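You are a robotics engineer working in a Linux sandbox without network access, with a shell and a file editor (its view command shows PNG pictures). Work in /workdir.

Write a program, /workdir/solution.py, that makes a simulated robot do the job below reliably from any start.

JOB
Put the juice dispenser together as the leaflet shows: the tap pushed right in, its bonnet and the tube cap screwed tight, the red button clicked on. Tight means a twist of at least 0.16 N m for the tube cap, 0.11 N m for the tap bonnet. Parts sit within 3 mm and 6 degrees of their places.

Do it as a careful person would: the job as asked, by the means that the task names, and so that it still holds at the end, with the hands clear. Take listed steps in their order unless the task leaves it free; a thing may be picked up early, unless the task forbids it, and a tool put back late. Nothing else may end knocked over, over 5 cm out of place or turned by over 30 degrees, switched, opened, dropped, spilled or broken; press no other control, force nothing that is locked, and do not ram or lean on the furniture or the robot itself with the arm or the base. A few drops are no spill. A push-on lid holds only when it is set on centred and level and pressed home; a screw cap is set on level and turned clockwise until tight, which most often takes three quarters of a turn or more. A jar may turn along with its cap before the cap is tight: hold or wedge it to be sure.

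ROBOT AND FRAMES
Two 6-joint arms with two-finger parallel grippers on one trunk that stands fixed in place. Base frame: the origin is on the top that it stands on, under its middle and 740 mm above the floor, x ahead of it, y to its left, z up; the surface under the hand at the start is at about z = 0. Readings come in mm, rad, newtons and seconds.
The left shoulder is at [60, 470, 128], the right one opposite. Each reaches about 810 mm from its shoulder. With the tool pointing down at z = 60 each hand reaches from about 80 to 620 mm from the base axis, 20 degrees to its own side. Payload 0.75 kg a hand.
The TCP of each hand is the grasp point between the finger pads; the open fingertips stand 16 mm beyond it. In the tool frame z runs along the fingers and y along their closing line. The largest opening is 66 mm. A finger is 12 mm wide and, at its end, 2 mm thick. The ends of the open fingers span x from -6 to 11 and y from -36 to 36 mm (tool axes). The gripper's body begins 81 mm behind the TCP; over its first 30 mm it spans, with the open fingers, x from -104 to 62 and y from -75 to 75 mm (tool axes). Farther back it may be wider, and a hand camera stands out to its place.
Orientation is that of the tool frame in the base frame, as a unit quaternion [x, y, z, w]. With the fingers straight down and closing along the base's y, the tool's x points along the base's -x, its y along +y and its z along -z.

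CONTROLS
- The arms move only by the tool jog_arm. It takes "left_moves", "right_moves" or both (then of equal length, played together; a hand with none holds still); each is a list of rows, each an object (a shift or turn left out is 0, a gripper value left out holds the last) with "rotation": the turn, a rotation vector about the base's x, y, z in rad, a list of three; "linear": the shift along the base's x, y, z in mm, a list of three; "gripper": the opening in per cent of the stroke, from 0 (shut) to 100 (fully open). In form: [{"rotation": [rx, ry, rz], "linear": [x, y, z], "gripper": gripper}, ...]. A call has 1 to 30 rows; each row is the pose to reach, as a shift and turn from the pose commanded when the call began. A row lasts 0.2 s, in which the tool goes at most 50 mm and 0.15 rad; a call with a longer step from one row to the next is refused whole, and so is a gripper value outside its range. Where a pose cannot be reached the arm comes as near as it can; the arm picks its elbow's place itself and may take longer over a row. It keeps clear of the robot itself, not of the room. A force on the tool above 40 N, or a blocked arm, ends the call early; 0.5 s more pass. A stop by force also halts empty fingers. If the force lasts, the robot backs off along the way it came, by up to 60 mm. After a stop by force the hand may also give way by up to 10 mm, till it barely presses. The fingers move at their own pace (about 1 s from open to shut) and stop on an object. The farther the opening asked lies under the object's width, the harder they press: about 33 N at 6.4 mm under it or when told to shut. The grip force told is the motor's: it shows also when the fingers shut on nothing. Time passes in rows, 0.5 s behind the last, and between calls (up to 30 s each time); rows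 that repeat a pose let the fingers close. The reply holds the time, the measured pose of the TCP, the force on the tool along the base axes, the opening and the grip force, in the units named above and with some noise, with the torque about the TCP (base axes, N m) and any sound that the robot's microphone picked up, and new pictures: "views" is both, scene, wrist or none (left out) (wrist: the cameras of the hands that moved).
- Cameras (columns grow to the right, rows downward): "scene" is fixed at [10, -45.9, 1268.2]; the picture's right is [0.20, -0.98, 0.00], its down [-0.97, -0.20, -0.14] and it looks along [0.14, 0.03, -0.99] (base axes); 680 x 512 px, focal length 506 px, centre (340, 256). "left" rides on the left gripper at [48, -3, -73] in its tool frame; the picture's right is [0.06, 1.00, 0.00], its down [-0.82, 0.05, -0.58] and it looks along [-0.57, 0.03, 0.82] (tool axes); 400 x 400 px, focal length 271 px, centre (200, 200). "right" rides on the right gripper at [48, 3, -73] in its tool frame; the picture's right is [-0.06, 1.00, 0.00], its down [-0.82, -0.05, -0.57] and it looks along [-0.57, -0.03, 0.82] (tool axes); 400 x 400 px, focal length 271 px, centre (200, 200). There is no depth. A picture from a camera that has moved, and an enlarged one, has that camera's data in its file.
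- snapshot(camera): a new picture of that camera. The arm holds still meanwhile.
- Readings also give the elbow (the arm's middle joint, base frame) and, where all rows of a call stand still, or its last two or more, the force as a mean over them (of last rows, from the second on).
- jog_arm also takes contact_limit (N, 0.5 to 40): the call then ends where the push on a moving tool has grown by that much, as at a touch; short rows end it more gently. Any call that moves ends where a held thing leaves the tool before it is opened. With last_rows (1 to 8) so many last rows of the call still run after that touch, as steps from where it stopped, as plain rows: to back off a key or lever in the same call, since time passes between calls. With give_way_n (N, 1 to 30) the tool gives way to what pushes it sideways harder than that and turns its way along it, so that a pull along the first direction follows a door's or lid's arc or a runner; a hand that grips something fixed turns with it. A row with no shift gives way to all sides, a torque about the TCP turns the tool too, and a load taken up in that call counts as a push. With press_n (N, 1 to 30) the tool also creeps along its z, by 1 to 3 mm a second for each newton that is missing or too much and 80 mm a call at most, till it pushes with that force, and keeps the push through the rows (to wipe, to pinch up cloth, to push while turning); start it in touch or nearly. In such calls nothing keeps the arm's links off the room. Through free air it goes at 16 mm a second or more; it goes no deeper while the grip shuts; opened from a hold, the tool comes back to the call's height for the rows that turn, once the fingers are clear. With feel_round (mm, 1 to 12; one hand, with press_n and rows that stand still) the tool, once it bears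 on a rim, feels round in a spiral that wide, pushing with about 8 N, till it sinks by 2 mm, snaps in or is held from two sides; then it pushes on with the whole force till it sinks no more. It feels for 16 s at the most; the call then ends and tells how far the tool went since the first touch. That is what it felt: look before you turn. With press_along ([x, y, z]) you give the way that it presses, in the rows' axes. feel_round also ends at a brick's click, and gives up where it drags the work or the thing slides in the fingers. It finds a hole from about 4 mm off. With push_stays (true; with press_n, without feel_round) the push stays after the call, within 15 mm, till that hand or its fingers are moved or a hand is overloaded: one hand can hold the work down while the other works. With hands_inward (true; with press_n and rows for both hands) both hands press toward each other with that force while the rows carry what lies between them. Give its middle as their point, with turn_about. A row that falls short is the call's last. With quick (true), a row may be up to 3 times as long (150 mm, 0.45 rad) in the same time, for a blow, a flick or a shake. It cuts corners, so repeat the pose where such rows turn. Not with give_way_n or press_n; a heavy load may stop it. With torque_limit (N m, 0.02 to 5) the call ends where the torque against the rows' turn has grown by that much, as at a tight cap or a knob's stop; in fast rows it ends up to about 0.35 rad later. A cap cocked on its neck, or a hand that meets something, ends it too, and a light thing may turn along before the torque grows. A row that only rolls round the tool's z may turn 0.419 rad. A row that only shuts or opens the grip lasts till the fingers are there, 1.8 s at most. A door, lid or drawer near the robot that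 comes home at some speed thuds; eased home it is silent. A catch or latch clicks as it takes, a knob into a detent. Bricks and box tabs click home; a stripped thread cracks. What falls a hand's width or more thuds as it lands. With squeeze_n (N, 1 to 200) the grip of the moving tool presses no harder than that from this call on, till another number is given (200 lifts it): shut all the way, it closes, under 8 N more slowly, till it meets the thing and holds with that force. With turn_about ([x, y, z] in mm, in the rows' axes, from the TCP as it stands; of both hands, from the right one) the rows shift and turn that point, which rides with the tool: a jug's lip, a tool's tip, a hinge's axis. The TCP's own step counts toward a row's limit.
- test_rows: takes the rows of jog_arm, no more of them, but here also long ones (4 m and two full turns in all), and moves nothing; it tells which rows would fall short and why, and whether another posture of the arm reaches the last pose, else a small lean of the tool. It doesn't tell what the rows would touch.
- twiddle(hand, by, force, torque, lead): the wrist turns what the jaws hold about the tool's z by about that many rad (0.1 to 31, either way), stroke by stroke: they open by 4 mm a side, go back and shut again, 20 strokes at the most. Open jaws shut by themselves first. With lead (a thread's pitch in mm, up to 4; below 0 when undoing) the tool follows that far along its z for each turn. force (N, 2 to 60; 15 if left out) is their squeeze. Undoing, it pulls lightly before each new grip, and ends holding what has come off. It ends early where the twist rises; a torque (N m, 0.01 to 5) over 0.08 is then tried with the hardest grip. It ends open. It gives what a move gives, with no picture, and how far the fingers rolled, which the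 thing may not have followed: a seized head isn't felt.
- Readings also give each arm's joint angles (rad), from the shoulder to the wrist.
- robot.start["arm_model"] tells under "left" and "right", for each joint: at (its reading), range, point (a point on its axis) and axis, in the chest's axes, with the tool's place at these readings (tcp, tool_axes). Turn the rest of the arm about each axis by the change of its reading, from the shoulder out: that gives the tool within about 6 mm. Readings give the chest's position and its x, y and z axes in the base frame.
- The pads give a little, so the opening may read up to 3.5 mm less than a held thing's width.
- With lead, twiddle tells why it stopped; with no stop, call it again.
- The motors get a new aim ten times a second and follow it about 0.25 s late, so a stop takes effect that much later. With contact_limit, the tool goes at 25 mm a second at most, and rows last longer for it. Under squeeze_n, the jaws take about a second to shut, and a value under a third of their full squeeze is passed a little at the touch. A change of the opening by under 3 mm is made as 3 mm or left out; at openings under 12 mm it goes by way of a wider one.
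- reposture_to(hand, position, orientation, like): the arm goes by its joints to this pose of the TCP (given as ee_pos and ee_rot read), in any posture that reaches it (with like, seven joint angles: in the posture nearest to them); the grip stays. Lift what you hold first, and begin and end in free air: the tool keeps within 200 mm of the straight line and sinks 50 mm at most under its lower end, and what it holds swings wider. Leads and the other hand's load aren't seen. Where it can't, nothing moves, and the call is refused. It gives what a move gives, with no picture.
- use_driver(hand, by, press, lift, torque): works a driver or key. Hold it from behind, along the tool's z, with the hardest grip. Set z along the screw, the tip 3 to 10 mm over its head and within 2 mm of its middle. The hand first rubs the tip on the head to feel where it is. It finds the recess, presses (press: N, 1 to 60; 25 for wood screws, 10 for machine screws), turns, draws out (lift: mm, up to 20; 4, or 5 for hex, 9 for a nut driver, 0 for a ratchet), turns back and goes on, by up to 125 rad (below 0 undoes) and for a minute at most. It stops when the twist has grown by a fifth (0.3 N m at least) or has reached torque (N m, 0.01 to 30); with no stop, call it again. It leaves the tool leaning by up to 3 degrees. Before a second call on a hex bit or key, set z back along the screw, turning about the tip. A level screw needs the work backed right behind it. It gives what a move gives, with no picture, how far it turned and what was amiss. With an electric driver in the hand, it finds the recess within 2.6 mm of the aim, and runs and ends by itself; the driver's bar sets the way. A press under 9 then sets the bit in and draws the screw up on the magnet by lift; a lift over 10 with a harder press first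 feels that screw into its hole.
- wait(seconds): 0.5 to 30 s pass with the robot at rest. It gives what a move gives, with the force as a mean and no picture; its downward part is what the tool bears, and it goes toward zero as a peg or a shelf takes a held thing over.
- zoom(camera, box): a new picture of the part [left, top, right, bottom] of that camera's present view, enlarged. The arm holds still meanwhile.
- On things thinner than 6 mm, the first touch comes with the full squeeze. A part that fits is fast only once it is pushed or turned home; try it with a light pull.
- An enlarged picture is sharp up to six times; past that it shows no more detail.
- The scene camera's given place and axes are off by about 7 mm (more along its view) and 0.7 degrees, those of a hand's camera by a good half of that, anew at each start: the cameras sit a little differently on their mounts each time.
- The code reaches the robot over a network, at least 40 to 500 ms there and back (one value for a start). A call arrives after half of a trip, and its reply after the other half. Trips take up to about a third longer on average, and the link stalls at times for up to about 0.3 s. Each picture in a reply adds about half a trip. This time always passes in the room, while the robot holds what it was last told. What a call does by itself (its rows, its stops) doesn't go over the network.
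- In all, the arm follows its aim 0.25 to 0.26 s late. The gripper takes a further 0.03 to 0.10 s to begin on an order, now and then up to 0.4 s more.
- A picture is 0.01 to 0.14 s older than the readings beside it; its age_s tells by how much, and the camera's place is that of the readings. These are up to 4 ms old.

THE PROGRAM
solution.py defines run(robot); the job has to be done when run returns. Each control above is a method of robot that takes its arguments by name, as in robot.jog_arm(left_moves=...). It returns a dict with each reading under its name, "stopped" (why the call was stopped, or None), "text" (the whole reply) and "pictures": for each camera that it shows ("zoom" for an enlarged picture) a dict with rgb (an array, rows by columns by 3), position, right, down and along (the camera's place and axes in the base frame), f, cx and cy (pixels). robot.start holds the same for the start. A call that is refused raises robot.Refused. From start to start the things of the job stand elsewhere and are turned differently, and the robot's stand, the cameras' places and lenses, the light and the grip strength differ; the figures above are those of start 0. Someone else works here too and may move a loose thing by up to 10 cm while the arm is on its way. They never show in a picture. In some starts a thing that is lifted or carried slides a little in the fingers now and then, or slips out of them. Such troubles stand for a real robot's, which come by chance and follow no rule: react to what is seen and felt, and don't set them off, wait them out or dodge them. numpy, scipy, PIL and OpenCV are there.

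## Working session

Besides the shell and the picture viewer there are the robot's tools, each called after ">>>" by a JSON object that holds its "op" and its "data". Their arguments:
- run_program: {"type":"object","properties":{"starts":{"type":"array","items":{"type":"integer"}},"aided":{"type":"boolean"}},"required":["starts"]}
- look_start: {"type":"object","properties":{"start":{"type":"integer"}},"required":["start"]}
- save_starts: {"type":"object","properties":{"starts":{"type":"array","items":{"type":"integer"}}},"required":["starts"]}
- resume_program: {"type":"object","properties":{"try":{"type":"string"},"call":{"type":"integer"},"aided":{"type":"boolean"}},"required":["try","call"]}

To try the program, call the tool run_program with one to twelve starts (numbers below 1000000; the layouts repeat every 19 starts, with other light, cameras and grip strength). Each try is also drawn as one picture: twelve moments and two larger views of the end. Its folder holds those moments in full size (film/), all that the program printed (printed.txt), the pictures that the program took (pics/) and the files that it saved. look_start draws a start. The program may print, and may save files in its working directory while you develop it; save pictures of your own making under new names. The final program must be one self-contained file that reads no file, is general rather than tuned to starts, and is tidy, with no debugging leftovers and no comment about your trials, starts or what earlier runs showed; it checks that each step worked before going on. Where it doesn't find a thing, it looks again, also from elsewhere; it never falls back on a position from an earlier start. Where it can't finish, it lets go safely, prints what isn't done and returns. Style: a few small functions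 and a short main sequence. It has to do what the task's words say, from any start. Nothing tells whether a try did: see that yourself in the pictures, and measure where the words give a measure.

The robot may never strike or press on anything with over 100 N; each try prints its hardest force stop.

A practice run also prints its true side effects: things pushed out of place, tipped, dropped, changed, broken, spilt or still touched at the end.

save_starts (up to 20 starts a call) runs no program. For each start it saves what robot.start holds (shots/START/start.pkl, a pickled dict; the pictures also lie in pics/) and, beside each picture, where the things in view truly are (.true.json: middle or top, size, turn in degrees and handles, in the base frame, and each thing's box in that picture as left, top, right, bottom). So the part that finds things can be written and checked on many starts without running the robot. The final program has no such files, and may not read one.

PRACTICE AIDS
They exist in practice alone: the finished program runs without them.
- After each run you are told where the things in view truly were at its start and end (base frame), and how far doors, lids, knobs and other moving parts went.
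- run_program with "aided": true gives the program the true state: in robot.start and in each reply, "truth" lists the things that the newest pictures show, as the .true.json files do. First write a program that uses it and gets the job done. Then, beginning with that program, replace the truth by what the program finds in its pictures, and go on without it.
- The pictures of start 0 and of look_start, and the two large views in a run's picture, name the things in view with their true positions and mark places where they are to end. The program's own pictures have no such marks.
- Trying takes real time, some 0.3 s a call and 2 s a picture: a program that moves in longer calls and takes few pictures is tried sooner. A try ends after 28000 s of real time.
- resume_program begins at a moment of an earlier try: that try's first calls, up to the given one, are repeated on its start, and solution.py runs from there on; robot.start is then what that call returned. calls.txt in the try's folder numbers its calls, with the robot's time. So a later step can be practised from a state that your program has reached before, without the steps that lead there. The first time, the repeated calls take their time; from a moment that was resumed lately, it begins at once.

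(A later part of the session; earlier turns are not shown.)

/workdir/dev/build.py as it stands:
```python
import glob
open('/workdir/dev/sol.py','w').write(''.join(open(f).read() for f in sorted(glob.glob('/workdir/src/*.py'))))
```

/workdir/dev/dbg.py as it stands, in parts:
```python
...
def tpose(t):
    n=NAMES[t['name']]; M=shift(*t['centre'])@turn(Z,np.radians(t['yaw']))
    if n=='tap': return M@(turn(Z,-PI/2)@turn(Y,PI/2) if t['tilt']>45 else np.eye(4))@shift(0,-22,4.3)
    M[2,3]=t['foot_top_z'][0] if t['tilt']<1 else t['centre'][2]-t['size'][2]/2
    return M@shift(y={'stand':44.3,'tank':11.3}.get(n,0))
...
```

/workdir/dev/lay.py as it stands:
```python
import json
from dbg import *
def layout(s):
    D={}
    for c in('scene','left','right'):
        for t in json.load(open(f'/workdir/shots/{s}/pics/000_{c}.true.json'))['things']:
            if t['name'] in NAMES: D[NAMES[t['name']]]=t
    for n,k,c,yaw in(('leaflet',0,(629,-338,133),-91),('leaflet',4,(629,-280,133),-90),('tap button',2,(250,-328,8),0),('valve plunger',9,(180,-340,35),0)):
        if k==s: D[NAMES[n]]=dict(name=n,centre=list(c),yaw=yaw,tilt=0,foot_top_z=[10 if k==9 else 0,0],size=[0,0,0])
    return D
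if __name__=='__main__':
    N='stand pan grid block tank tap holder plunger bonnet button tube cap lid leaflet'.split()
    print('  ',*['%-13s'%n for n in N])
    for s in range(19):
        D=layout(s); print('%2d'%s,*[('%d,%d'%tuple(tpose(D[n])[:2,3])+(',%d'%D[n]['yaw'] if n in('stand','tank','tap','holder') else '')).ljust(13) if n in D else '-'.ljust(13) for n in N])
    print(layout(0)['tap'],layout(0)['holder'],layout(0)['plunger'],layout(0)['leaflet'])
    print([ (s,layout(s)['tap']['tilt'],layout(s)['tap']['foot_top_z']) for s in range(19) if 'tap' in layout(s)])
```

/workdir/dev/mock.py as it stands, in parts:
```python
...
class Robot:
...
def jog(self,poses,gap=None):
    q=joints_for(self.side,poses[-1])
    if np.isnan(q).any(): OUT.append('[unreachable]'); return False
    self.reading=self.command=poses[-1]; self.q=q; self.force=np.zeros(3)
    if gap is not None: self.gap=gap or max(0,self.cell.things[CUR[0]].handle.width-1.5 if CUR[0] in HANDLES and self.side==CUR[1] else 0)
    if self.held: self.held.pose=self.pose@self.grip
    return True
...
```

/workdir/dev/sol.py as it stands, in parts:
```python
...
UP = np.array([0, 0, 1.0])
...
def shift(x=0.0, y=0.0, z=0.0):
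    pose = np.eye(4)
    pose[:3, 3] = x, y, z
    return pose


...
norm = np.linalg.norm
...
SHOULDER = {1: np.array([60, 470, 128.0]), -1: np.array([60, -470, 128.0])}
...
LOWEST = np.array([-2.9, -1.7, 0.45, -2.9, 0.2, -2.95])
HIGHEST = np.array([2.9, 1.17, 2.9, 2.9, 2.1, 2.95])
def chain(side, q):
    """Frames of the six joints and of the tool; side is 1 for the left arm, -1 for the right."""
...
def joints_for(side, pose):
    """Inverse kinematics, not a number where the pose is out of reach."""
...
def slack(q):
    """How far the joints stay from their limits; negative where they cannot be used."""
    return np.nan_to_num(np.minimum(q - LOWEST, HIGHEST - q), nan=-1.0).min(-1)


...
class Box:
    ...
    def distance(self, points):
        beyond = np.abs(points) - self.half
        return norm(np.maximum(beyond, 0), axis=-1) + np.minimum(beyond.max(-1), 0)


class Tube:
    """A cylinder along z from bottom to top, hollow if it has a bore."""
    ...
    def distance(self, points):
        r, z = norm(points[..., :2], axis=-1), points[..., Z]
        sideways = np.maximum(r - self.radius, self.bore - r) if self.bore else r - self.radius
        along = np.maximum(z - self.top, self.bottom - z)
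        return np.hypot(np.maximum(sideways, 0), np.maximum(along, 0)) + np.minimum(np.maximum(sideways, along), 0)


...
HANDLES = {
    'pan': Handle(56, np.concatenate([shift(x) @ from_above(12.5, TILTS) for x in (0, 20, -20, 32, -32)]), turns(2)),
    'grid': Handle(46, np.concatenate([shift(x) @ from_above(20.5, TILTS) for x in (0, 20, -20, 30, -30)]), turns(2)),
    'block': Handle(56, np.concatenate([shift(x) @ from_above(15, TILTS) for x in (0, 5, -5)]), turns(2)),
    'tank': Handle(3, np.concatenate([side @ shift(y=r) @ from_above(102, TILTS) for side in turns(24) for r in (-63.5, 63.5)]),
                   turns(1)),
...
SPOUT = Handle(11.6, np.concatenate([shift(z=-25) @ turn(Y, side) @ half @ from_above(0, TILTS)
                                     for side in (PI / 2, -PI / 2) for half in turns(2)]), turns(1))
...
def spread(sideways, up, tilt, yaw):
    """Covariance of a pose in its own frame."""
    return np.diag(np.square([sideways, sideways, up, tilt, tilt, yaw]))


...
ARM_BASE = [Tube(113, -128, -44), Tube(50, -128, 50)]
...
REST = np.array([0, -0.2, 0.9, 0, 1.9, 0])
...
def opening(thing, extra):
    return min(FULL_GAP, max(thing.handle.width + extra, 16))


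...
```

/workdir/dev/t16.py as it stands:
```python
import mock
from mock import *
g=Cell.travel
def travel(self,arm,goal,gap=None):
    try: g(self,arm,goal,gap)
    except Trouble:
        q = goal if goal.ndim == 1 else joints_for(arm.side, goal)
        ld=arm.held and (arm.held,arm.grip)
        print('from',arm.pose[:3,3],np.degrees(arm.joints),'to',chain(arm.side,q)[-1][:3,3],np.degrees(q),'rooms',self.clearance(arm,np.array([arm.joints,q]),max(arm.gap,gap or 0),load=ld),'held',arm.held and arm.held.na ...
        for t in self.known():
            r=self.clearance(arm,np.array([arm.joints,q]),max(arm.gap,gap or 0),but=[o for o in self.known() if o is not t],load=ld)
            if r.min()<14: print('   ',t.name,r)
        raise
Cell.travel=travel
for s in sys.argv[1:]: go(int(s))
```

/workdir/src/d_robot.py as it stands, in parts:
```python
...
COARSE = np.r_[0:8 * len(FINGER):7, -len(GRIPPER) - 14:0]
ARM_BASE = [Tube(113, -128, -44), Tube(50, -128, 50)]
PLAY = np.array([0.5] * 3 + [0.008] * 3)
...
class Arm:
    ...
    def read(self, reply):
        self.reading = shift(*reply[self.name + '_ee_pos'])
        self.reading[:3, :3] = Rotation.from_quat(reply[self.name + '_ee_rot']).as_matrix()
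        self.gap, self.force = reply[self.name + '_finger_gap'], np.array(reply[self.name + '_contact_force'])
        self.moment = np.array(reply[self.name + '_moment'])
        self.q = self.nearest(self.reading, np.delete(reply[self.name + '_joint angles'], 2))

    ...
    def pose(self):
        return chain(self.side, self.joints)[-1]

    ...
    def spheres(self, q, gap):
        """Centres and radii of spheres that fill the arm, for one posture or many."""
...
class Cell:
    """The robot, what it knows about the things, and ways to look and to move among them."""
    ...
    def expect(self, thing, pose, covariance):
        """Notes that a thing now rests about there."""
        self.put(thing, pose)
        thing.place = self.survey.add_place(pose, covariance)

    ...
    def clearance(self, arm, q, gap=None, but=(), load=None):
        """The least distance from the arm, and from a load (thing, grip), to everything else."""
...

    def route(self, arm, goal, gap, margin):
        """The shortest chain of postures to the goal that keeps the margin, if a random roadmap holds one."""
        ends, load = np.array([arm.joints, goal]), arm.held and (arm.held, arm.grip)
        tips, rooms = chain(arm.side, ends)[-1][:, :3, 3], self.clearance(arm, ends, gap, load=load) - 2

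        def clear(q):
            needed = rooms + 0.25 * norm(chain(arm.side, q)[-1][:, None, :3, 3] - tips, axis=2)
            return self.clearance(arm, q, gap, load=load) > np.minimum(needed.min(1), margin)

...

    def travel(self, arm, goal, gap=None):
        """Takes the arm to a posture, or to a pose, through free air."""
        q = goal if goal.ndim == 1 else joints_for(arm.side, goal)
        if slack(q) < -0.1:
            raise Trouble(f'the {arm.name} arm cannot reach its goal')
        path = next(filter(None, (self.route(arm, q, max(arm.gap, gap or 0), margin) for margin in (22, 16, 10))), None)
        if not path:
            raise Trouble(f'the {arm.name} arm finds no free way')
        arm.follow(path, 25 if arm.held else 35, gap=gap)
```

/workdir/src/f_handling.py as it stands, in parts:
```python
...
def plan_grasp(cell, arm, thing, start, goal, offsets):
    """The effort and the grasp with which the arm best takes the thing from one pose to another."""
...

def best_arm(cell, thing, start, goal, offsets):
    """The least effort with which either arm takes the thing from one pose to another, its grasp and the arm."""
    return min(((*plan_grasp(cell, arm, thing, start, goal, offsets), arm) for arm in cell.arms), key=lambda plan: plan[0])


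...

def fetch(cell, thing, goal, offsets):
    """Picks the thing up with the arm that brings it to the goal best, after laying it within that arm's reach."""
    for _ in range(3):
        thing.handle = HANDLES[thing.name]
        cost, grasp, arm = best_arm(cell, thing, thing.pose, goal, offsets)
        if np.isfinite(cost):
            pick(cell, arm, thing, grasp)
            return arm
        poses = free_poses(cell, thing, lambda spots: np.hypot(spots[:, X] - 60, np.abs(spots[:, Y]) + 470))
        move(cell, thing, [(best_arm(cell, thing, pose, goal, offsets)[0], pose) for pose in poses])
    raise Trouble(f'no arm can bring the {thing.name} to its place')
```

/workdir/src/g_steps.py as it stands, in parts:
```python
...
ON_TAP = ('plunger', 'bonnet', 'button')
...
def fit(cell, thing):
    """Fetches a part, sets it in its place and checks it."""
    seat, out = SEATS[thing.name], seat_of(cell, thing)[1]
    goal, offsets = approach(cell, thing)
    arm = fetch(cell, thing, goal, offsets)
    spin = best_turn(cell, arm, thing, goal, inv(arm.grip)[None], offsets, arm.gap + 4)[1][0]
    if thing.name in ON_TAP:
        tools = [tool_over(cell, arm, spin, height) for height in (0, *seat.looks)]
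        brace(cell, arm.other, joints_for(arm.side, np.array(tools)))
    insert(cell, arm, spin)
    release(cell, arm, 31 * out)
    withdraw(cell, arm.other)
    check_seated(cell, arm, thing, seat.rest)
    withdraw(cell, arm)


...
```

```bash
cd /workdir/src; python3 - <<'E'
p='d_robot.py'; s=open(p).read()
a=s.index('    def route(self'); b=s.index('    def travel(self')
s=s[:a]+'''    def waypoints(self, arm, ends):
        """Random postures: above and behind the two ends, between them, and drawn back toward the shoulder."""
        exits = np.repeat(chain(arm.side, ends)[-1], 30, axis=0)
        ways = UP + self.random.normal(0, 0.4, (60, 3)) - self.random.uniform(0, 1, (60, 1)) * exits[:, :3, Z]
        exits[:, :3, 3] += ways * self.random.uniform(15, 90, (60, 1))
        share, back, fold, scatter = self.random.uniform((-0.4, -0.1, -0.5, 0), (1.4, 1, 0.9, 0.8), (400, 4)).T
        nodes = ends[0] + share.clip(0, 1)[:, None] * (ends[1] - ends[0]) + self.random.normal(size=(400, 6)) * scatter[:, None] ** 3
        nodes[:, [1, 2, 4]] += np.c_[-back, fold, back - fold] * np.sqrt(scatter)[:, None]
        exits = joints_for(arm.side, exits)
        return np.r_[[REST], exits[slack(exits) > 0], nodes.clip(LOWEST, HIGHEST)]

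    def route(self, arm, goal, gap, margin):
        """The shortest chain of postures to the goal that keeps the margin, if a random roadmap holds one."""
        ends, load = np.array([arm.joints, goal]), arm.held and (arm.held, arm.grip)
        tips, rooms = chain(arm.side, ends)[-1][:, :3, 3], self.clearance(arm, ends, gap, load=load) - 2

        def clear(q):
            needed = rooms + margin / 90 * norm(chain(arm.side, q)[-1][:, None, :3, 3] - tips, axis=2)
            return self.clearance(arm, q, gap, load=load) > np.minimum(needed.min(1), margin)

        def passable(a, b):
            return clear(np.linspace(a, b, int(np.abs(b - a).max() / 0.04) + 2)).all()

        if passable(*ends):
            return [goal]
        nodes = self.waypoints(arm, ends)
        nodes = np.r_[ends, nodes[clear(nodes)][:180]]
        costs, tested = norm((nodes[:, None] - nodes) * (1, 1, 1, 0.7, 0.7, 0.3), axis=2) ** 1.3 + 0.1, set()
        for _ in range(400):
            before, way = dijkstra(costs, indices=1, return_predecessors=True)[1], [0]
            while way[-1] != 1 and before[0] >= 0:
                way.append(before[way[-1]])
            for a, b in set(zip(way, way[1:])) - tested:
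                if not passable(nodes[a], nodes[b]):
                    costs[a, b] = costs[b, a] = np.inf
                    break
                tested.add((a, b))
            else:
                return list(nodes[way[1:]])

'''+s[b:]
s=s.replace("for margin in (22, 16, 10))","for margin in (22, 16, 12, 8, 5))")
open(p,'w').write(s)
E
cd ../dev; python3 build.py; python3 t16.py 0 10 1 5 6 7 8 9 & python3 t16.py 2 16 11 12 13 14 15 17 18; wait
```

```text
< truncated: earlier output is in /tmp/bash_jobs.1000/424ea030f59a/stdout >
 57s block:l lean 0 ->(120,240) bonnet:l lean 0 ->(100,-80) cap:r lean 0 ->(180,-80) d d pan:l lean 0 ->(220,340) pan:l lean 32 q6 104 sl 0.40 | grid:l lean 32 q6 109 sl 0.43 | block:l lean 0 q6 -17 sl 0.63 | | tank:l lean 8 q6 139 sl 0.38 | tap:r lean 0 q6 126 sl 0.64 | plunger:r lean 32 q6 143 sl 0.45 | bonnet:l lean 8 !!!! set the bonnet on: the right arm cannot hold the tank down (line ['fit', 'brace'])
6 87s pan:l lean 32 q6 142 sl 0.25 | grid:l lean 32 q6 144 sl 0.32 | block:l lean 24 q6 147 sl 0.38 | d d d | tank:l lean 8 q6 -146 sl 0.35 | tap:r lean 0 ->(80,-100) tap:l lean 24 q6 71 sl 0.34 | plunger:r lean 16 q6 141 sl 0.46 | bonnet:r lean 16 q6 -141 sl 0.47 | rolls 131..42 | button:r lean 16 q6 140 sl 0.50 | tube:r lean 40 q6 -160 sl 0.15 | cap:r lean 40 q6 130 sl 0.58 | rolls 160..-160 | rolls 131..42 | lid:r lean 40 q6 149 sl 0.35 |
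7 39s pan:l lean 32 q6 114 sl 0.56 | grid:l lean 32 q6 117 sl 0.59 | block:l lean 0 q6 -23 sl 0.35 | d d | tank:l lean 16 q6 135 sl 0.51 | tap:r lean 0 q6 124 sl 0.66 | plunger:r lean 32 q6 146 sl 0.38 | bonnet:r lean 32 q6 131 sl 0.50 | rolls -77..-160 | button:r lean 32 q6 135 sl 0.47 | tube:l lean 40 q6 102 sl 0.68 | cap:r lean 32 q6 -141 sl 0.42 | rolls 160..-160 | rolls -77..-160 | lid:r lean 32 q6 147 sl 0.37 |
8 48s pan:l lean 32 q6 111 sl 0.43 | grid:l lean 32 q6 116 sl 0.46 | block:l lean 32 q6 127 sl 0.49 | d d d | tank:l lean 0 q6 142 sl 0.29 | tap:r lean 0 ->(180,-100) tap:l lean 8 q6 -70 sl 0.34 | plunger:r lean 16 q6 -149 sl 0.34 | bonnet:l lean 8 q6 3 sl 0.65 | rolls 117..28 | button:r lean 16 q6 -149 sl 0.35 | tube:r lean 40 q6 -9 sl 0.74 | cap:r lean 32 q6 -140 sl 0.50 | rolls 160..-160 | rolls 117..28 | lid:r lean 40 q6 140 sl 0.40 |
13 126s pan:l lean 0 ->(160,220) bonnet:r lean 8 ->(100,-80) d d tank:l lean 8 ->(480,260) pan:l lean 8 ->(80,220) pan:l lean 32 q6 104 sl 0.39 | grid:l lean 0 ->(200,240) grid:l lean 32 q6 109 sl 0.42 | block:l lean 8 q6 -17 sl 0.51 | | tank:l lean 8 q6 -10 sl 0.53 | tap:r lean 8 q6 119 sl 0.51 | plunger:r lean 32 q6 143 sl 0.45 | bonnet:l lean 8 !!!! set the bonnet on: the right arm cannot hold the tank down (line ['fit', 'brace'])
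9 38s pan:l lean 32 q6 143 sl 0.28 | grid:l lean 32 q6 144 sl 0.35 | block:l lean 24 q6 147 sl 0.38 | d d | tank:l lean 16 q6 144 sl 0.43 | tap:l lean 32 q6 72 sl 0.28 | plunger:r lean 16 q6 141 sl 0.39 | bonnet:r lean 16 q6 -142 sl 0.47 | rolls 123..34 | button:r lean 16 q6 151 sl 0.31 | tube:r lean 40 q6 151 sl 0.31 | cap:r lean 32 q6 -139 sl 0.49 | rolls 160..-160 | rolls 123..34 | lid:r lean 40 q6 -143 sl 0.43 |
14 48s pan:l lean 32 q6 156 sl 0.20 | grid:l lean 32 q6 155 sl 0.24 | block:l lean 16 q6 -26 sl 0.65 | d d | tank:l lean 8 q6 -23 sl 0.50 | tap:r lean 0 ->(100,-120) tap:l lean 8 q6 -73 sl 0.33 | plunger:r lean 16 q6 142 sl 0.38 | bonnet:r lean 16 q6 -151 sl 0.30 | rolls 120..31 | button:r lean 16 q6 -151 sl 0.30 | tube:r lean 40 q6 152 sl 0.28 | cap:r lean 32 q6 -139 sl 0.50 | rolls 160..-160 | rolls 120..31 | lid:r lean 40 q6 -142 sl 0.43 |
15 38s pan:l lean 32 q6 110 sl 0.25 | grid:l lean 32 q6 119 sl 0.29 | block:l lean 0 q6 -34 sl 0.45 | bonnet:r lean 0 ->(80,-160) d d | tank:l lean 8 q6 -21 sl 0.51 | tap:l lean 8 q6 -76 sl 0.30 | plunger:r lean 16 q6 150 sl 0.32 | bonnet:r lean 16 q6 -143 sl 0.45 | rolls 123..34 | button:r lean 16 q6 -145 sl 0.42 | tube:r lean 40 q6 150 sl 0.33 | cap:r lean 32 q6 -147 sl 0.38 | rolls 160..-160 | rolls 123..34 | lid:r lean 40 q6 -145 sl 0.41 |
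17 62s grid:r lean 0 ->(80,-120) tap:r lean 8 ->(340,-140) cap:r lean 0 ->(280,-80) d d d d d pan:l lean 32 q6 -14 sl 0.28 | grid:r lean 32 q6 -3 sl 0.22 | block:l lean 8 q6 -32 sl 0.47 | | tank:l lean 8 q6 137 sl 0.46 | tap:r lean 0 ->(100,-80) tap:l lean 0 q6 -77 sl 0.27 | plunger:r lean 16 q6 -148 sl 0.36 | bonnet:r lean 16 q6 -147 sl 0.37 | rolls 114..25 | button:r lean 16 q6 -147 sl 0.37 | tube:r lean 40 q6 145 sl 0.40 | cap:r lean 32 q6 147 sl 0.36 | rolls 160..-160 | rolls 114..25 | lid:r lean 40 q6 141 sl 0.42 |
Still running in the background as job /tmp/bash_jobs.1000/424ea030f59a (pid 9718).
```

```bash
cat /tmp/bash_jobs.1000/424ea030f59a/rc; cut -c1-420 /tmp/bash_jobs.1000/424ea030f59a/stdout | grep -v "lid:r" ; grep -c "lid:r" /tmp/bash_jobs.1000/424ea030f59a/stdout
```

```text
0
from [246.7 239.4  60.5] [ 45.5  17.6 106.    8.2  87.5  12.9] to [314.7 102.9  60.5] [ 46.   12.3 114.2  38.7  35.2 108.7] rooms [7.6 3.7] held pan
    stand [31.2  3.7]
    tank [ 7.6 10.4]
2 38s d d pan:l lean 32 !!!! fit the drip pan: the left arm finds no free way (line ['fit_in_stand', 'fit', 'insert', 'travel', 'travel'])
0 44s bonnet:l lean 0 ->(100,-80) d d tank:l lean 0 ->(480,260) pan:l lean 32 q6 102 sl 0.43 | grid:l lean 32 q6 107 sl 0.46 | block:l lean 0 q6 -19 sl 0.63 | | tank:l lean 8 q6 151 sl 0.31 | tap:r lean 0 q6 122 sl 0.63 | plunger:r lean 32 q6 134 sl 0.47 | bonnet:l lean 8 !!!! set the bonnet on: the right arm cannot hold the tank down (line ['fit', 'brace'])
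from [497.4 304.9  70.7] [ 21.8  11.  113.8  -6.3  23.4   9.9] to [264.  -21.1  83.7] [ 63.2  21.1  95.3  20.   35.1 -35.3] rooms [40.   4.4] held grid
    stand [40.   4.4]
10 23s pan:l lean 32 q6 140 sl 0.28 | grid:l lean 32 !!!! fit the drip grid: the left arm finds no free way (line ['fit_in_stand', 'fit', 'insert', 'travel', 'travel'])
1 15s pan:r lean 32 q6 93 sl 0.50 | grid:r lean 32 q6 -83 sl 0.57 | block:l lean 24 q6 153 sl 0.27 | d d d | tank:l lean 16 q6 142 sl 0.45 | !!!! push the tap in: no arm can move the tap as needed (line ['fit', 'fetch', 'move'])
16 69s pan:l lean 32 q6 118 sl 0.24 | grid:l lean 32 q6 121 sl 0.32 | block:l lean 16 q6 -42 sl 0.82 | d d | tank:l lean 8 q6 -20 sl 0.51 | tap:r lean 0 ->(80,-160) tap:l lean 32 q6 70 sl 0.31 | plunger:r lean 16 q6 -145 sl 0.41 | bonnet:r lean 16 q6 -144 sl 0.43 | rolls 123..34 | button:r lean 24 q6 -140 sl 0.49 | tube:r lean 40 q6 -150 sl 0.33 | cap:r lean 32 q6 -147 sl 0.38 | rolls 160..-160 | rolls 123..34 | lid:
5 72s pan:l lean 32 q6 123 sl 0.34 | grid:l lean 32 q6 126 sl 0.41 | block:l lean 24 q6 137 sl 0.41 | d d d | tank:l lean 8 q6 -25 sl 0.50 | tap:r lean 0 ->(100,-100) tap:l lean 8 q6 108 sl 0.43 | plunger:r lean 16 q6 -150 sl 0.33 | bonnet:r lean 16 q6 -151 sl 0.31 | rolls 120..31 | button:r lean 16 q6 -151 sl 0.31 | tube:r lean 40 q6 154 sl 0.26 | cap:r lean 32 q6 -140 sl 0.50 | rolls 160..-160 | rolls 120..31 | lid
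12 57s block:l lean 0 ->(120,240) bonnet:l lean 0 ->(100,-80) cap:r lean 0 ->(180,-80) d d pan:l lean 0 ->(220,340) pan:l lean 32 q6 104 sl 0.40 | grid:l lean 32 q6 109 sl 0.43 | block:l lean 0 q6 -17 sl 0.63 | | tank:l lean 8 q6 139 sl 0.38 | tap:r lean 0 q6 126 sl 0.64 | plunger:r lean 32 q6 143 sl 0.45 | bonnet:l lean 8 !!!! set the bonnet on: the right arm cannot hold the tank down (line ['fit', 'brace'])
13 126s pan:l lean 0 ->(160,220) bonnet:r lean 8 ->(100,-80) d d tank:l lean 8 ->(480,260) pan:l lean 8 ->(80,220) pan:l lean 32 q6 104 sl 0.39 | grid:l lean 0 ->(200,240) grid:l lean 32 q6 109 sl 0.42 | block:l lean 8 q6 -17 sl 0.51 | | tank:l lean 8 q6 -10 sl 0.53 | tap:r lean 8 q6 119 sl 0.51 | plunger:r lean 32 q6 143 sl 0.45 | bonnet:l lean 8 !!!! set the bonnet on: the right arm cannot hold the tank down (line 
15 38s pan:l lean 32 q6 110 sl 0.25 | grid:l lean 32 q6 119 sl 0.29 | block:l lean 0 q6 -34 sl 0.45 | bonnet:r lean 0 ->(80,-160) d d | tank:l lean 8 q6 -21 sl 0.51 | tap:l lean 8 q6 -76 sl 0.30 | plunger:r lean 16 q6 150 sl 0.32 | bonnet:r lean 16 q6 -143 sl 0.45 | rolls 123..34 | button:r lean 16 q6 -145 sl 0.42 | tube:r lean 40 q6 150 sl 0.33 | cap:r lean 32 q6 -147 sl 0.38 | rolls 160..-160 | rolls 123..34 | lid:
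17 62s grid:r lean 0 ->(80,-120) tap:r lean 8 ->(340,-140) cap:r lean 0 ->(280,-80) d d d d d pan:l lean 32 q6 -14 sl 0.28 | grid:r lean 32 q6 -3 sl 0.22 | block:l lean 8 q6 -32 sl 0.47 | | tank:l lean 8 q6 137 sl 0.46 | tap:r lean 0 ->(100,-80) tap:l lean 0 q6 -77 sl 0.27 | plunger:r lean 16 q6 -148 sl 0.36 | bonnet:r lean 16 q6 -147 sl 0.37 | rolls 114..25 | button:r lean 16 q6 -147 sl 0.37 | tube:r lean 40 q6 145 
from [143.8 -97.2  62.1] [83.5 32.8 77.4 -7.5 46.6 17.5] to [ 81.8  53.6 152.5] [ 105.9    8.6  142.8 -133.7   69.3 -110.3] rooms [19.4 40. ] held tap
18 71s pan:r lean 32 q6 93 sl 0.58 | grid:l lean 32 q6 157 sl 0.21 | block:l lean 16 q6 156 sl 0.21 | d d d d | tank:l lean 8 q6 -17 sl 0.50 | tap:r lean 16 ->(140,-100) tap:l lean 24 !!!! push the tap in: the left arm finds no free way (line ['fit', 'insert', 'travel', 'travel'])
10
```

```bash
cd /workdir/src; python3 - <<'E'
p='d_robot.py'; s=open(p).read()
a=s.index('        costs, tested = norm('); b=s.index('    def travel(self')
s=s[:a]+'''        costs, tested = norm((nodes[:, None] - nodes) * (1, 1, 1, 0.7, 0.7, 0.3), axis=2) ** 2 + 0.05, set()
        for _ in range(150):
            before, way = dijkstra(costs, indices=1, return_predecessors=True)[1], [0]
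            while way[-1] != 1 and before[0] >= 0:
                way.append(before[way[-1]])
            edges = list(zip(way, way[1:]))
            for a, b in set(edges) - tested:
                tested |= {(a, b), (b, a)}
                if not passable(nodes[a], nodes[b]):
                    costs[a, b] = costs[b, a] = np.inf
            if all(np.isfinite(costs[edge]) for edge in edges):
                path = []
                while len(way) > 1:
                    way = way[next(k for k in range(len(way) - 1, 0, -1) if k == 1 or passable(nodes[way[0]], nodes[way[k]])):]
                    path.append(nodes[way[0]])
                return path

'''+s[b:]
s=s.replace("for margin in (22, 16, 12, 8, 5))","for margin in (22, 16, 12, 8))")
open(p,'w').write(s)
E
cd ../dev; python3 build.py; (timeout 250 python3 t16.py 2 10 | cut -c1-300) & (timeout 250 python3 t16.py 18 | cut -c1-400); wait
```

```text
18 28s pan:r lean 32 q6 93 sl 0.58 | grid:l lean 32 q6 157 sl 0.21 | block:l lean 16 q6 156 sl 0.21 | d d d d | tank:l lean 8 q6 -17 sl 0.50 | tap:r lean 16 ->(140,-100) tap:l lean 24 q6 -108 sl 0.39 | plunger:r lean 16 q6 135 sl 0.45 | bonnet:r lean 16 q6 -147 sl 0.38 | rolls 126..37 | button:r lean 16 q6 145 sl 0.41 | tube:r lean 40 q6 -153 sl 0.27 | cap:r lean 32 q6 -139 sl 0.50 | rolls 160..-1
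2 23s d d pan:l lean 32 q6 104 sl 0.37 | grid:l lean 32 q6 109 sl 0.42 | block:l lean 0 q6 -17 sl 0.63 | | tank:l lean 0 q6 -9 sl 0.35 | tap:r lean 8 q6 -46 sl 0.58 | plunger:r lean 32 q6 143 sl 0.45 | bonnet:r lean 32 q6 140 sl 0.49 | rolls -77..-160 | button:r lean 32 q6 144 sl 0.42 | tube:r lean 
10 27s pan:l lean 32 q6 140 sl 0.28 | grid:l lean 32 q6 -43 sl 0.33 | block:l lean 24 q6 146 sl 0.40 | bonnet:r lean 0 ->(120,-120) d d d | tank:l lean 8 q6 149 sl 0.33 | tap:r lean 0 ->(420,-40) tap:l lean 32 q6 68 sl 0.37 | plunger:r lean 16 q6 135 sl 0.45 | bonnet:r lean 16 q6 -147 sl 0.38 | roll
```

```bash
cd /workdir/dev; python3 - <<'E'
import cv2
im=cv2.imread('/workdir/shots/1/pics/000_scene.png'); print(im.shape)
c=cv2.resize(im[230:470,400:660],None,fx=3.5,fy=3.5,interpolation=cv2.INTER_CUBIC)
c=((c/255.)**.6*255).astype('uint8')
cv2.imwrite('/workdir/pics/a.png',c)
E
cat > t17.py <<'E'
from mock import *
c=Cell(Robot()); D=layout(1); T=c.things; T['clutter'].pose=None
for n in D: c.expect(T[n],tpose(D[n]),spread(1,1,.01,.01))
for a in c.arms: a.jog([chain(a.side,REST)[-1]])
t=T['tap']; arm=c.right; print(t.pose)
for H in HANDLES['tap'],SPOUT:
  t.handle=H
  for g in H.grasps:
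    P=t.pose@g
    if P[2,2]>0: continue
    q=joints_for(-1,np.array([P,shift(z=30)@P,shift(z=60)@P]))
    if slack(q).min()>-.2:
        ce,r=arm.spheres(q,opening(t,22)); d=(distance(ARM_BASE, shift(*SHOULDER[-1]), ce) - r)[..., :-14]
        print((P[:3,2]*100).round(),np.degrees(q[0]).round(),slack(q).round(2)*100,c.clearance(arm,q,opening(t,22),[t]),d.min(1),d.argmin(1))
E
python3 t17.py
```

```text
(512, 680, 3)
[[   0.     0.     1.   181.9]
 [  -0.     1.    -0.  -393.1]
 [  -1.     0.     0.    12. ]
 [   0.     0.     0.     1. ]]
[   0.   -0. -100.] [ 32. -27. 159.  -0.  48. 123.] [12. 18. 26.] [-27.6 -16.3  -7.8] [-27.6 -16.3  -7.8] [21 13  5]
[   0.   -0. -100.] [ 34. -26. 159.  -0.  47. -55.] [13. 19. 26.] [-27.  -15.6  -8.5] [-27.  -15.6  -8.5] [63 55 47]
[  0.  14. -99.] [ 21. -30. 162.  10.  46. 105.] [ 8. 14. 22.] [-31.1 -17.9  -7.8] [-31.1 -17.9  -7.8] [21 13  5]
[  0.  14. -99.] [ 23. -30. 161.  10.  46. -73.] [ 8. 15. 23.] [-30.4 -17.3  -8.5] [-30.4 -17.3  -8.5] [63 55 47]
[ -0. -14. -99.] [ 41. -22. 156.  -8.  51. 137.] [17. 23. 30.] [-23.7 -14.4  -7.6] [-23.7 -14.4  -7.6] [21 13  5]
[ -0. -14. -99.] [ 43. -21. 156.  -7.  51. -41.] [18. 24. 30.] [-23.  -13.7  -8.3] [-23.  -13.7  -8.3] [63 55 47]
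[  0.  28. -96.] [  8. -31. 164.  22.  47.  84.] [ 4. 11. 19.] [-34.  -19.3  -7.8] [-34.  -19.3  -7.8] [21 13  5]
[  0.  28. -96.] [ 11. -31. 163.  22.  46. -93.] [ 5. 11. 19.] [-33.4 -18.7  -8.4] [-33.4 -18.7  -8.4] [63 55 47]
[ -0. -28. -96.] [ 48. -16. 153. -13.  56. 147.] [22. 28. 34.] [-19.4 -12.3  -7.4] [-19.4 -12.3  -7.4] [21 13  5]
[ -0. -28. -96.] [ 49. -15. 153. -12.  56. -32.] [23. 28. 35.] [-18.7 -11.6  -8. ] [-18.7 -11.6  -8. ] [63 55 47]
[  1.  41. -91.] [ -5. -28. 165.  32.  50.  63.] [ 2.  8. 16.] [-37.6 -22.6  -8. ] [-37.6 -22.6  -8. ] [25 17  9]
[  1.  41. -91.] [  -3.  -29.  165.   32.   50. -114.] [ 2.  9. 16.] [-37.2 -22.2  -8.5] [-37.2 -22.2  -8.5] [67 59 51]
[ -1. -41. -91.] [ 53. -10. 150. -16.  61. 155.] [25. 29. 33.] [-16.9 -10.1  -7. ] [-16.9 -10.1  -7. ] [25 13  5]
[ -1. -41. -91.] [ 54.  -9. 150. -16.  60. -25.] [29. 33. 39.] [-16.9  -9.4  -7.2] [-16.9  -9.4  -7.2] [67 55 47]
[  1.  53. -85.] [-17. -22. 166.  39.  54.  45.] [ 1.  6. 13.] [-40.  -26.7 -10.5] [-40.  -26.7 -10.5] [25 17 81]
[  1.  53. -85.] [ -15.  -23.  166.   39.   54. -133.] [ 1.  7. 13.] [-40.6 -26.2 -10.5] [-40.6 -26.2 -10.5] [67 59 51]
[ -1. -53. -85.] [ 57.  -3. 147. -18.  66. 160.] [16. 20. 24.] [-11.4  -8.1  -6.6] [-11.4  -8.1  -6.6] [25 17  5]
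[ -1. -53. -85.] [ 58.  -2. 146. -18.  65. -20.] [35. 38. 43.] [-10.7  -7.6  -6.1] [-10.7  -7.6  -6.1] [67 59 47]
[  1.  64. -77.] [-27. -14. 165.  43.  58.  31.] [ 1.  6. 11.] [-39.1 -30.3 -11.9] [-39.1 -30.3 -11.9] [29 17 81]
[  1.  64. -77.] [ -26.  -16.  165.   43.   58. -148.] [ 1.  6. 12.] [-37.8 -29.9 -12.5] [-37.8 -29.9 -12.5] [71 59 51]
[ -1. -64. -77.] [ 60.   3. 143. -19.  71. 164.] [ 9. 14. 18.] [-6.  -6.  -5.8] [-6.  -6.  -5.8] [5 5 5]
[ -1. -64. -77.] [ 61.   4. 143. -19.  70. -16.] [41. 43. 47.] [-6.5 -6.5 -6.2] [-6.5 -6.5 -6.2] [47 47 43]
[   0.   -0. -100.] [ 38. -31. 161.  -0.  50.  39.] [ 9. 15. 23.] [-27.3 -16.7 -10. ] [-27.3 -16.7 -10. ] [23 15  7]
[-14.   0. -99.] [ 31. -24. 158.   5.  53.  29.] [15. 21. 28.] [-22.2 -14.2  -8.6] [-22.2 -14.2  -8.6] [23 15  7]
[ 14.  -0. -99.] [ 48. -37. 165.  -8.  47.  54.] [ 3. 10. 18.] [-31.9 -18.9 -10.2] [-31.9 -18.9 -10.2] [23 15  7]
[-28.   0. -96.] [ 26. -17. 154.   9.  58.  21.] [21. 27. 33.] [-17.  -11.5  -7.3] [-17.  -11.5  -7.3] [27 15  7]
[ 28.  -0. -96.] [ 62. -41. 168. -19.  48.  76.] [-3.  5. 13.] [-36.  -20.9 -10.2] [-36.  -20.9 -10.2] [23 15  7]
[-41.   1. -91.] [ 22. -10. 150.  11.  62.  17.] [28. 32. 38.] [-12.8  -9.1  -7.4] [-12.8  -9.1  -7.4] [27 11  3]
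[ 41.  -1. -91.] [ 80. -41. 170. -31.  52. 101.] [-7.  0.  9.] [-39.5 -22.5 -17.9] [-39.5 -22.5 -17.9] [23 15 99]
[-53.   1. -85.] [ 20.  -3. 146.  12.  67.  13.] [34. 38. 43.] [-7.9 -7.9 -7.6] [-7.9 -7.9 -7.6] [7 7 3]
[ 53.  -1. -85.] [ 99. -36. 172. -38.  57. 125.] [-10.  -3.   5.] [-41.2 -29.8 -29.8] [-41.2 -29.8 -29.8] [27 99 99]
[-64.   1. -77.] [ 18.   4. 143.  13.  72.  11.] [41. 43. 47.] [-7.7 -7.7 -7.7] [-7.7 -7.7 -7.7] [3 3 3]
[ 64.  -1. -77.] [115. -26. 172. -42.  61. 145.] [-11.  -5.   2.] [-45.2 -39.8 -39.8] [-45.2 -39.8 -39.8] [117  99  99]
[  -0.    0. -100.] [  39.  -32.  162.    0.   50. -140.] [ 8. 15. 22.] [-27.3 -16.7  -8.4] [-27.3 -16.7  -8.4] [61 53 45]
[ 14.  -0. -99.] [  50.  -38.  165.   -8.   48. -124.] [ 2.  9. 17.] [-31.9 -18.9  -8.6] [-31.9 -18.9  -8.6] [61 53 45]
[-14.   0. -99.] [  32.  -25.  158.    5.   54. -151.] [14. 20. 27.] [-22.2 -14.2  -8.1] [-22.2 -14.2  -8.1] [61 53 45]
[ 28.  -0. -96.] [  65.  -41.  168.  -20.   48. -102.] [-3.  4. 13.] [-36.  -20.9  -8.6] [-36.  -20.9  -8.6] [61 53 45]
[-28.   0. -96.] [  27.  -18.  154.    9.   58. -158.] [19. 22. 24.] [-17.  -11.5  -7.7] [-17.  -11.5  -7.7] [65 53 45]
[ 41.  -1. -91.] [ 83. -41. 171. -31.  52. -77.] [-8. -0.  8.] [-39.5 -22.5 -17.9] [-39.5 -22.5 -17.9] [61 53 97]
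[-41.   1. -91.] [  23.  -11.  151.   11.   63. -163.] [11. 13. 16.] [-12.8  -8.7  -6.9] [-12.8  -8.7  -6.9] [65 53 45]
[ 53.  -1. -85.] [101. -35. 172. -38.  57. -53.] [-10.  -3.   5.] [-41.2 -29.8 -29.8] [-41.2 -29.8 -29.8] [65 97 97]
[-53.   1. -85.] [  20.   -4.  147.   12.   67. -167.] [ 4.  7. 10.] [-6.5 -6.5 -6.2] [-6.5 -6.5 -6.2] [45 45 41]
[ 64.  -1. -77.] [116. -24. 172. -41.  60. -33.] [-11.  -6.   2.] [-41.1 -39.8 -39.8] [-41.1 -39.8 -39.8] [125  97  97]
[-64.   1. -77.] [  18.    3.  143.   13.   72. -169.] [-0.  3.  6.] [-6.5 -6.5 -6.5] [-6.5 -6.5 -6.5] [41 41 41]
```

View /workdir/pics/a.png

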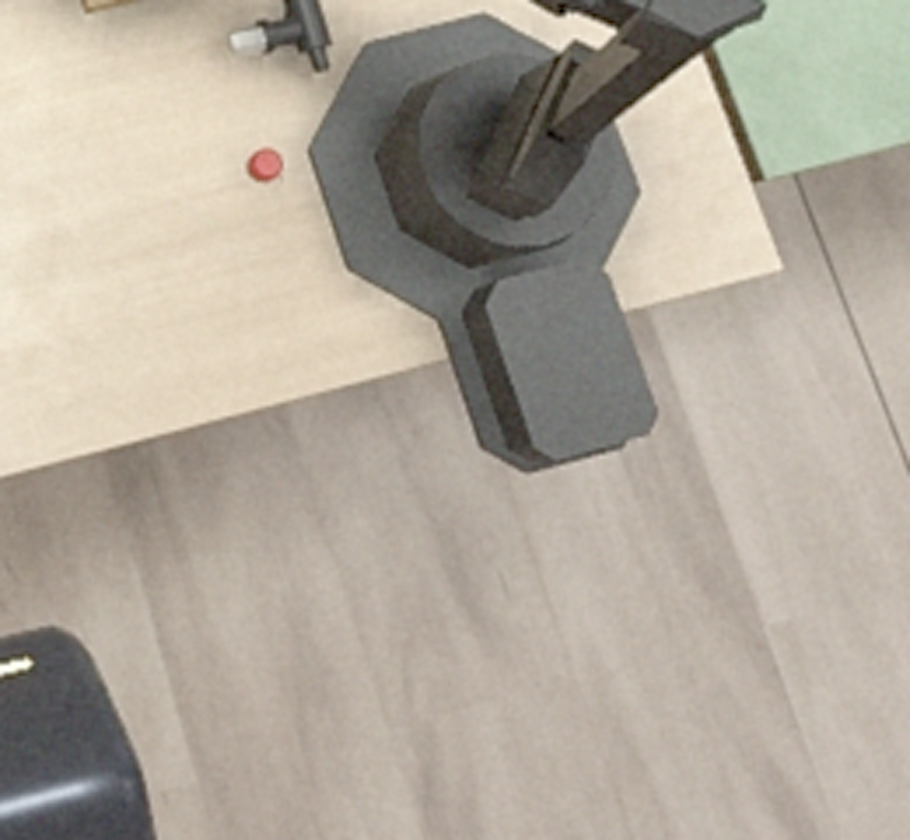

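```bash
cd /workdir/src; python3 - <<'E'
p='d_robot.py'; s=open(p).read()
s=s.replace("ARM_BASE = [Tube(113, -128, -44), Tube(50, -128, 50)]","ARM_BASE = [Tube(radius, -128, top - 128) for radius, top in ((113, 15), (101, 35), (89, 55), (77, 84), (50, 178))]")
open(p,'w').write(s)
p='f_handling.py'; s=open(p).read()
s=s.replace('''def best_arm(cell, thing, start, goal, offsets):
    """The least effort with which either arm takes the thing from one pose to another, its grasp and the arm."""
    return min(((*plan_grasp(cell, arm, thing, start, goal, offsets), arm) for arm in cell.arms), key=lambda plan: plan[0])
''','''def best_arm(cell, thing, start, goal, offsets, arms=None):
    """The least effort with which an arm takes the thing from one pose to another, its grasp and the arm."""
    plans = ((*plan_grasp(cell, arm, thing, start, goal, offsets), arm) for arm in arms or cell.arms)
    return min(plans, key=lambda plan: plan[0])
''')
s=s.replace("def fetch(cell, thing, goal, offsets):","def fetch(cell, thing, goal, offsets, arms):")
s=s.replace("best_arm(cell, thing, thing.pose, goal, offsets)\n        if np","best_arm(cell, thing, thing.pose, goal, offsets, arms)\n        if np")
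s=s.replace("best_arm(cell, thing, pose, goal, offsets)[0]","best_arm(cell, thing, pose, goal, offsets, arms)[0]")
open(p,'w').write(s)
p='g_steps.py'; s=open(p).read()
s=s.replace("arm = fetch(cell, thing, goal, offsets)","arm = fetch(cell, thing, goal, offsets, [cell.right] if thing.name in ON_TAP else cell.arms)")
open(p,'w').write(s)
E
cd ../dev; python3 build.py; (timeout 250 python3 t16.py 1 0 | cut -c1-600) & (timeout 250 python3 t16.py 12 13 | cut -c1-600); wait
```

```text
1 14s pan:r lean 32 q6 93 sl 0.50 | grid:r lean 32 q6 -83 sl 0.57 | block:l lean 24 q6 153 sl 0.27 | d d d | tank:l lean 16 q6 142 sl 0.45 | !!!! push the tap in: no arm can move the tap as needed (line ['fit', 'fetch', 'move'])
0 23s bonnet:l lean 0 ->(100,-80) d d tank:l lean 0 ->(480,260) pan:l lean 32 q6 102 sl 0.43 | grid:l lean 32 q6 107 sl 0.46 | block:l lean 0 q6 -19 sl 0.63 | | tank:l lean 8 q6 151 sl 0.31 | tap:r lean 0 q6 122 sl 0.63 | plunger:r lean 32 q6 134 sl 0.47 | bonnet:r lean 32 q6 132 sl 0.54 | rolls -80..-160 | button:r lean 24 q6 152 sl 0.29 | tube:r lean 40 q6 147 sl 0.38 | cap:r lean 32 q6 -141 sl 0.44 | rolls 160..-160 | rolls -80..-160 | lid:r lean 40 q6 -136 sl 0.49 |
12 42s block:l lean 0 ->(120,240) bonnet:l lean 0 ->(100,-80) cap:r lean 0 ->(180,-80) d d pan:l lean 0 ->(220,340) pan:l lean 32 q6 104 sl 0.40 | grid:l lean 32 q6 109 sl 0.43 | block:l lean 0 q6 -17 sl 0.63 | | tank:l lean 8 q6 139 sl 0.38 | tap:r lean 0 q6 126 sl 0.64 | plunger:r lean 32 q6 143 sl 0.45 | bonnet:r lean 32 q6 130 sl 0.46 | rolls -77..-160 | button:r lean 32 q6 145 sl 0.41 | tube:l lean 32 q6 6 sl 0.87 | cap:r lean 32 q6 -141 sl 0.41 | rolls 160..-160 | rolls -77..-160 | lid:r lean 40 q6 138 sl 0.54 |
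13 71s pan:l lean 0 ->(160,220) bonnet:r lean 8 ->(100,-80) d d tank:l lean 8 ->(480,260) pan:l lean 8 ->(80,220) pan:l lean 32 q6 104 sl 0.39 | grid:l lean 0 ->(200,240) grid:l lean 32 q6 109 sl 0.42 | block:l lean 8 q6 -17 sl 0.51 | | tank:l lean 8 q6 -10 sl 0.53 | tap:r lean 8 q6 119 sl 0.51 | plunger:r lean 32 q6 143 sl 0.45 | bonnet:r lean 32 q6 140 sl 0.50 | rolls -77..-160 | button:r lean 32 q6 144 sl 0.42 | tube:r lean 40 q6 -143 sl 0.45 | cap:r lean 32 q6 -141 sl 0.41 | rolls 160..-160 | rolls -77..-160 | lid:r lean 40 q6 137 sl 0.55 |
```

```bash
cd /workdir/dev; python3 t17.py | awk 'NR>4' | cut -c1-130 | grep -E "^\[ *-[0-9]+\. +-?[01]\. |^\[ *-?[01]\. +-[0-9]+\. "
```

```text
[   0.   -0. -100.] [ 32. -27. 159.  -0.  48. 123.] [12. 18. 26.] [-4.   7.3 20.9] [-4.   7.3 20.9] [13 25 13]
[   0.   -0. -100.] [ 34. -26. 159.  -0.  47. -55.] [13. 19. 26.] [-4.9  7.5 21.6] [-4.9  7.5 21.6] [71 67 55]
[ -0. -14. -99.] [ 41. -22. 156.  -8.  51. 137.] [17. 23. 30.] [-4.2  7.9 22.6] [-4.2  7.9 22.6] [1 1 1]
[ -0. -14. -99.] [ 43. -21. 156.  -7.  51. -41.] [18. 24. 30.] [-4.8  7.2 22.1] [-4.8  7.2 22.1] [43 43 43]
[ -0. -28. -96.] [ 48. -16. 153. -13.  56. 147.] [22. 28. 34.] [-4.7  7.5 22.6] [-4.7  7.5 22.6] [1 1 1]
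[ -0. -28. -96.] [ 49. -15. 153. -12.  56. -32.] [23. 28. 35.] [-5.3  7.  22.2] [-5.3  7.  22.2] [43 43 43]
[ -1. -41. -91.] [ 53. -10. 150. -16.  61. 155.] [25. 29. 33.] [-5.1  7.4 22.8] [-5.1  7.4 22.8] [1 1 1]
[ -1. -41. -91.] [ 54.  -9. 150. -16.  60. -25.] [29. 33. 39.] [-5.7  7.1 22.6] [-5.7  7.1 22.6] [43 43 43]
[ -1. -53. -85.] [ 57.  -3. 147. -18.  66. 160.] [16. 20. 24.] [-5.5  7.7 23.2] [-5.5  7.7 23.2] [1 1 1]
[ -1. -53. -85.] [ 58.  -2. 146. -18.  65. -20.] [35. 38. 43.] [-5.5  7.5 23.1] [-5.5  7.5 23.1] [43 43 43]
[ -1. -64. -77.] [ 60.   3. 143. -19.  71. 164.] [ 9. 14. 18.] [-4.8  8.2 23.8] [-4.8  8.2 23.8] [1 1 1]
[ -1. -64. -77.] [ 61.   4. 143. -19.  70. -16.] [41. 43. 47.] [-4.2  8.2 23.8] [-4.2  8.2 23.8] [42 43 43]
[   0.   -0. -100.] [ 38. -31. 161.  -0.  50.  39.] [ 9. 15. 23.] [-5.9  6.2 20.9] [-5.9  6.2 20.9] [ 3  3 15]
[-14.   0. -99.] [ 31. -24. 158.   5.  53.  29.] [15. 21. 28.] [-6.5  5.8 21.2] [-6.5  5.8 21.2] [3 3 3]
[-28.   0. -96.] [ 26. -17. 154.   9.  58.  21.] [21. 27. 33.] [-6.8  5.9 21.5] [-6.8  5.9 21.5] [3 3 3]
[-41.   1. -91.] [ 22. -10. 150.  11.  62.  17.] [28. 32. 38.] [-5.6  6.3 21.9] [-5.6  6.3 21.9] [2 3 3]
[-53.   1. -85.] [ 20.  -3. 146.  12.  67.  13.] [34. 38. 43.] [-4.4  7.1 22.6] [-4.4  7.1 22.6] [2 3 3]
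[-64.   1. -77.] [ 18.   4. 143.  13.  72.  11.] [41. 43. 47.] [-3.1  8.1 23.5] [-3.1  8.1 23.5] [2 3 3]
[  -0.    0. -100.] [  39.  -32.  162.    0.   50. -140.] [ 8. 15. 22.] [-4.2 -1.9  9.7] [-4.2 -1.9  9.7] [ 41 123 123]
[-14.   0. -99.] [  32.  -25.  158.    5.   54. -151.] [14. 20. 27.] [-4.9  0.6 21.2] [-4.9  0.6 21.2] [ 41 123 123]
[-28.   0. -96.] [  27.  -18.  154.    9.   58. -158.] [19. 22. 24.] [-5.4  7.1 22.4] [-5.4  7.1 22.4] [41 41 41]
[-41.   1. -91.] [  23.  -11.  151.   11.   63. -163.] [11. 13. 16.] [-5.9  7.1 22.6] [-5.9  7.1 22.6] [41 41 41]
[-53.   1. -85.] [  20.   -4.  147.   12.   67. -167.] [ 4.  7. 10.] [-5.4  7.3 23. ] [-5.4  7.3 23. ] [41 41 41]
[-64.   1. -77.] [  18.    3.  143.   13.   72. -169.] [-0.  3.  6.] [-4.4  7.9 23.5] [-4.4  7.9 23.5] [40 41 41]
```

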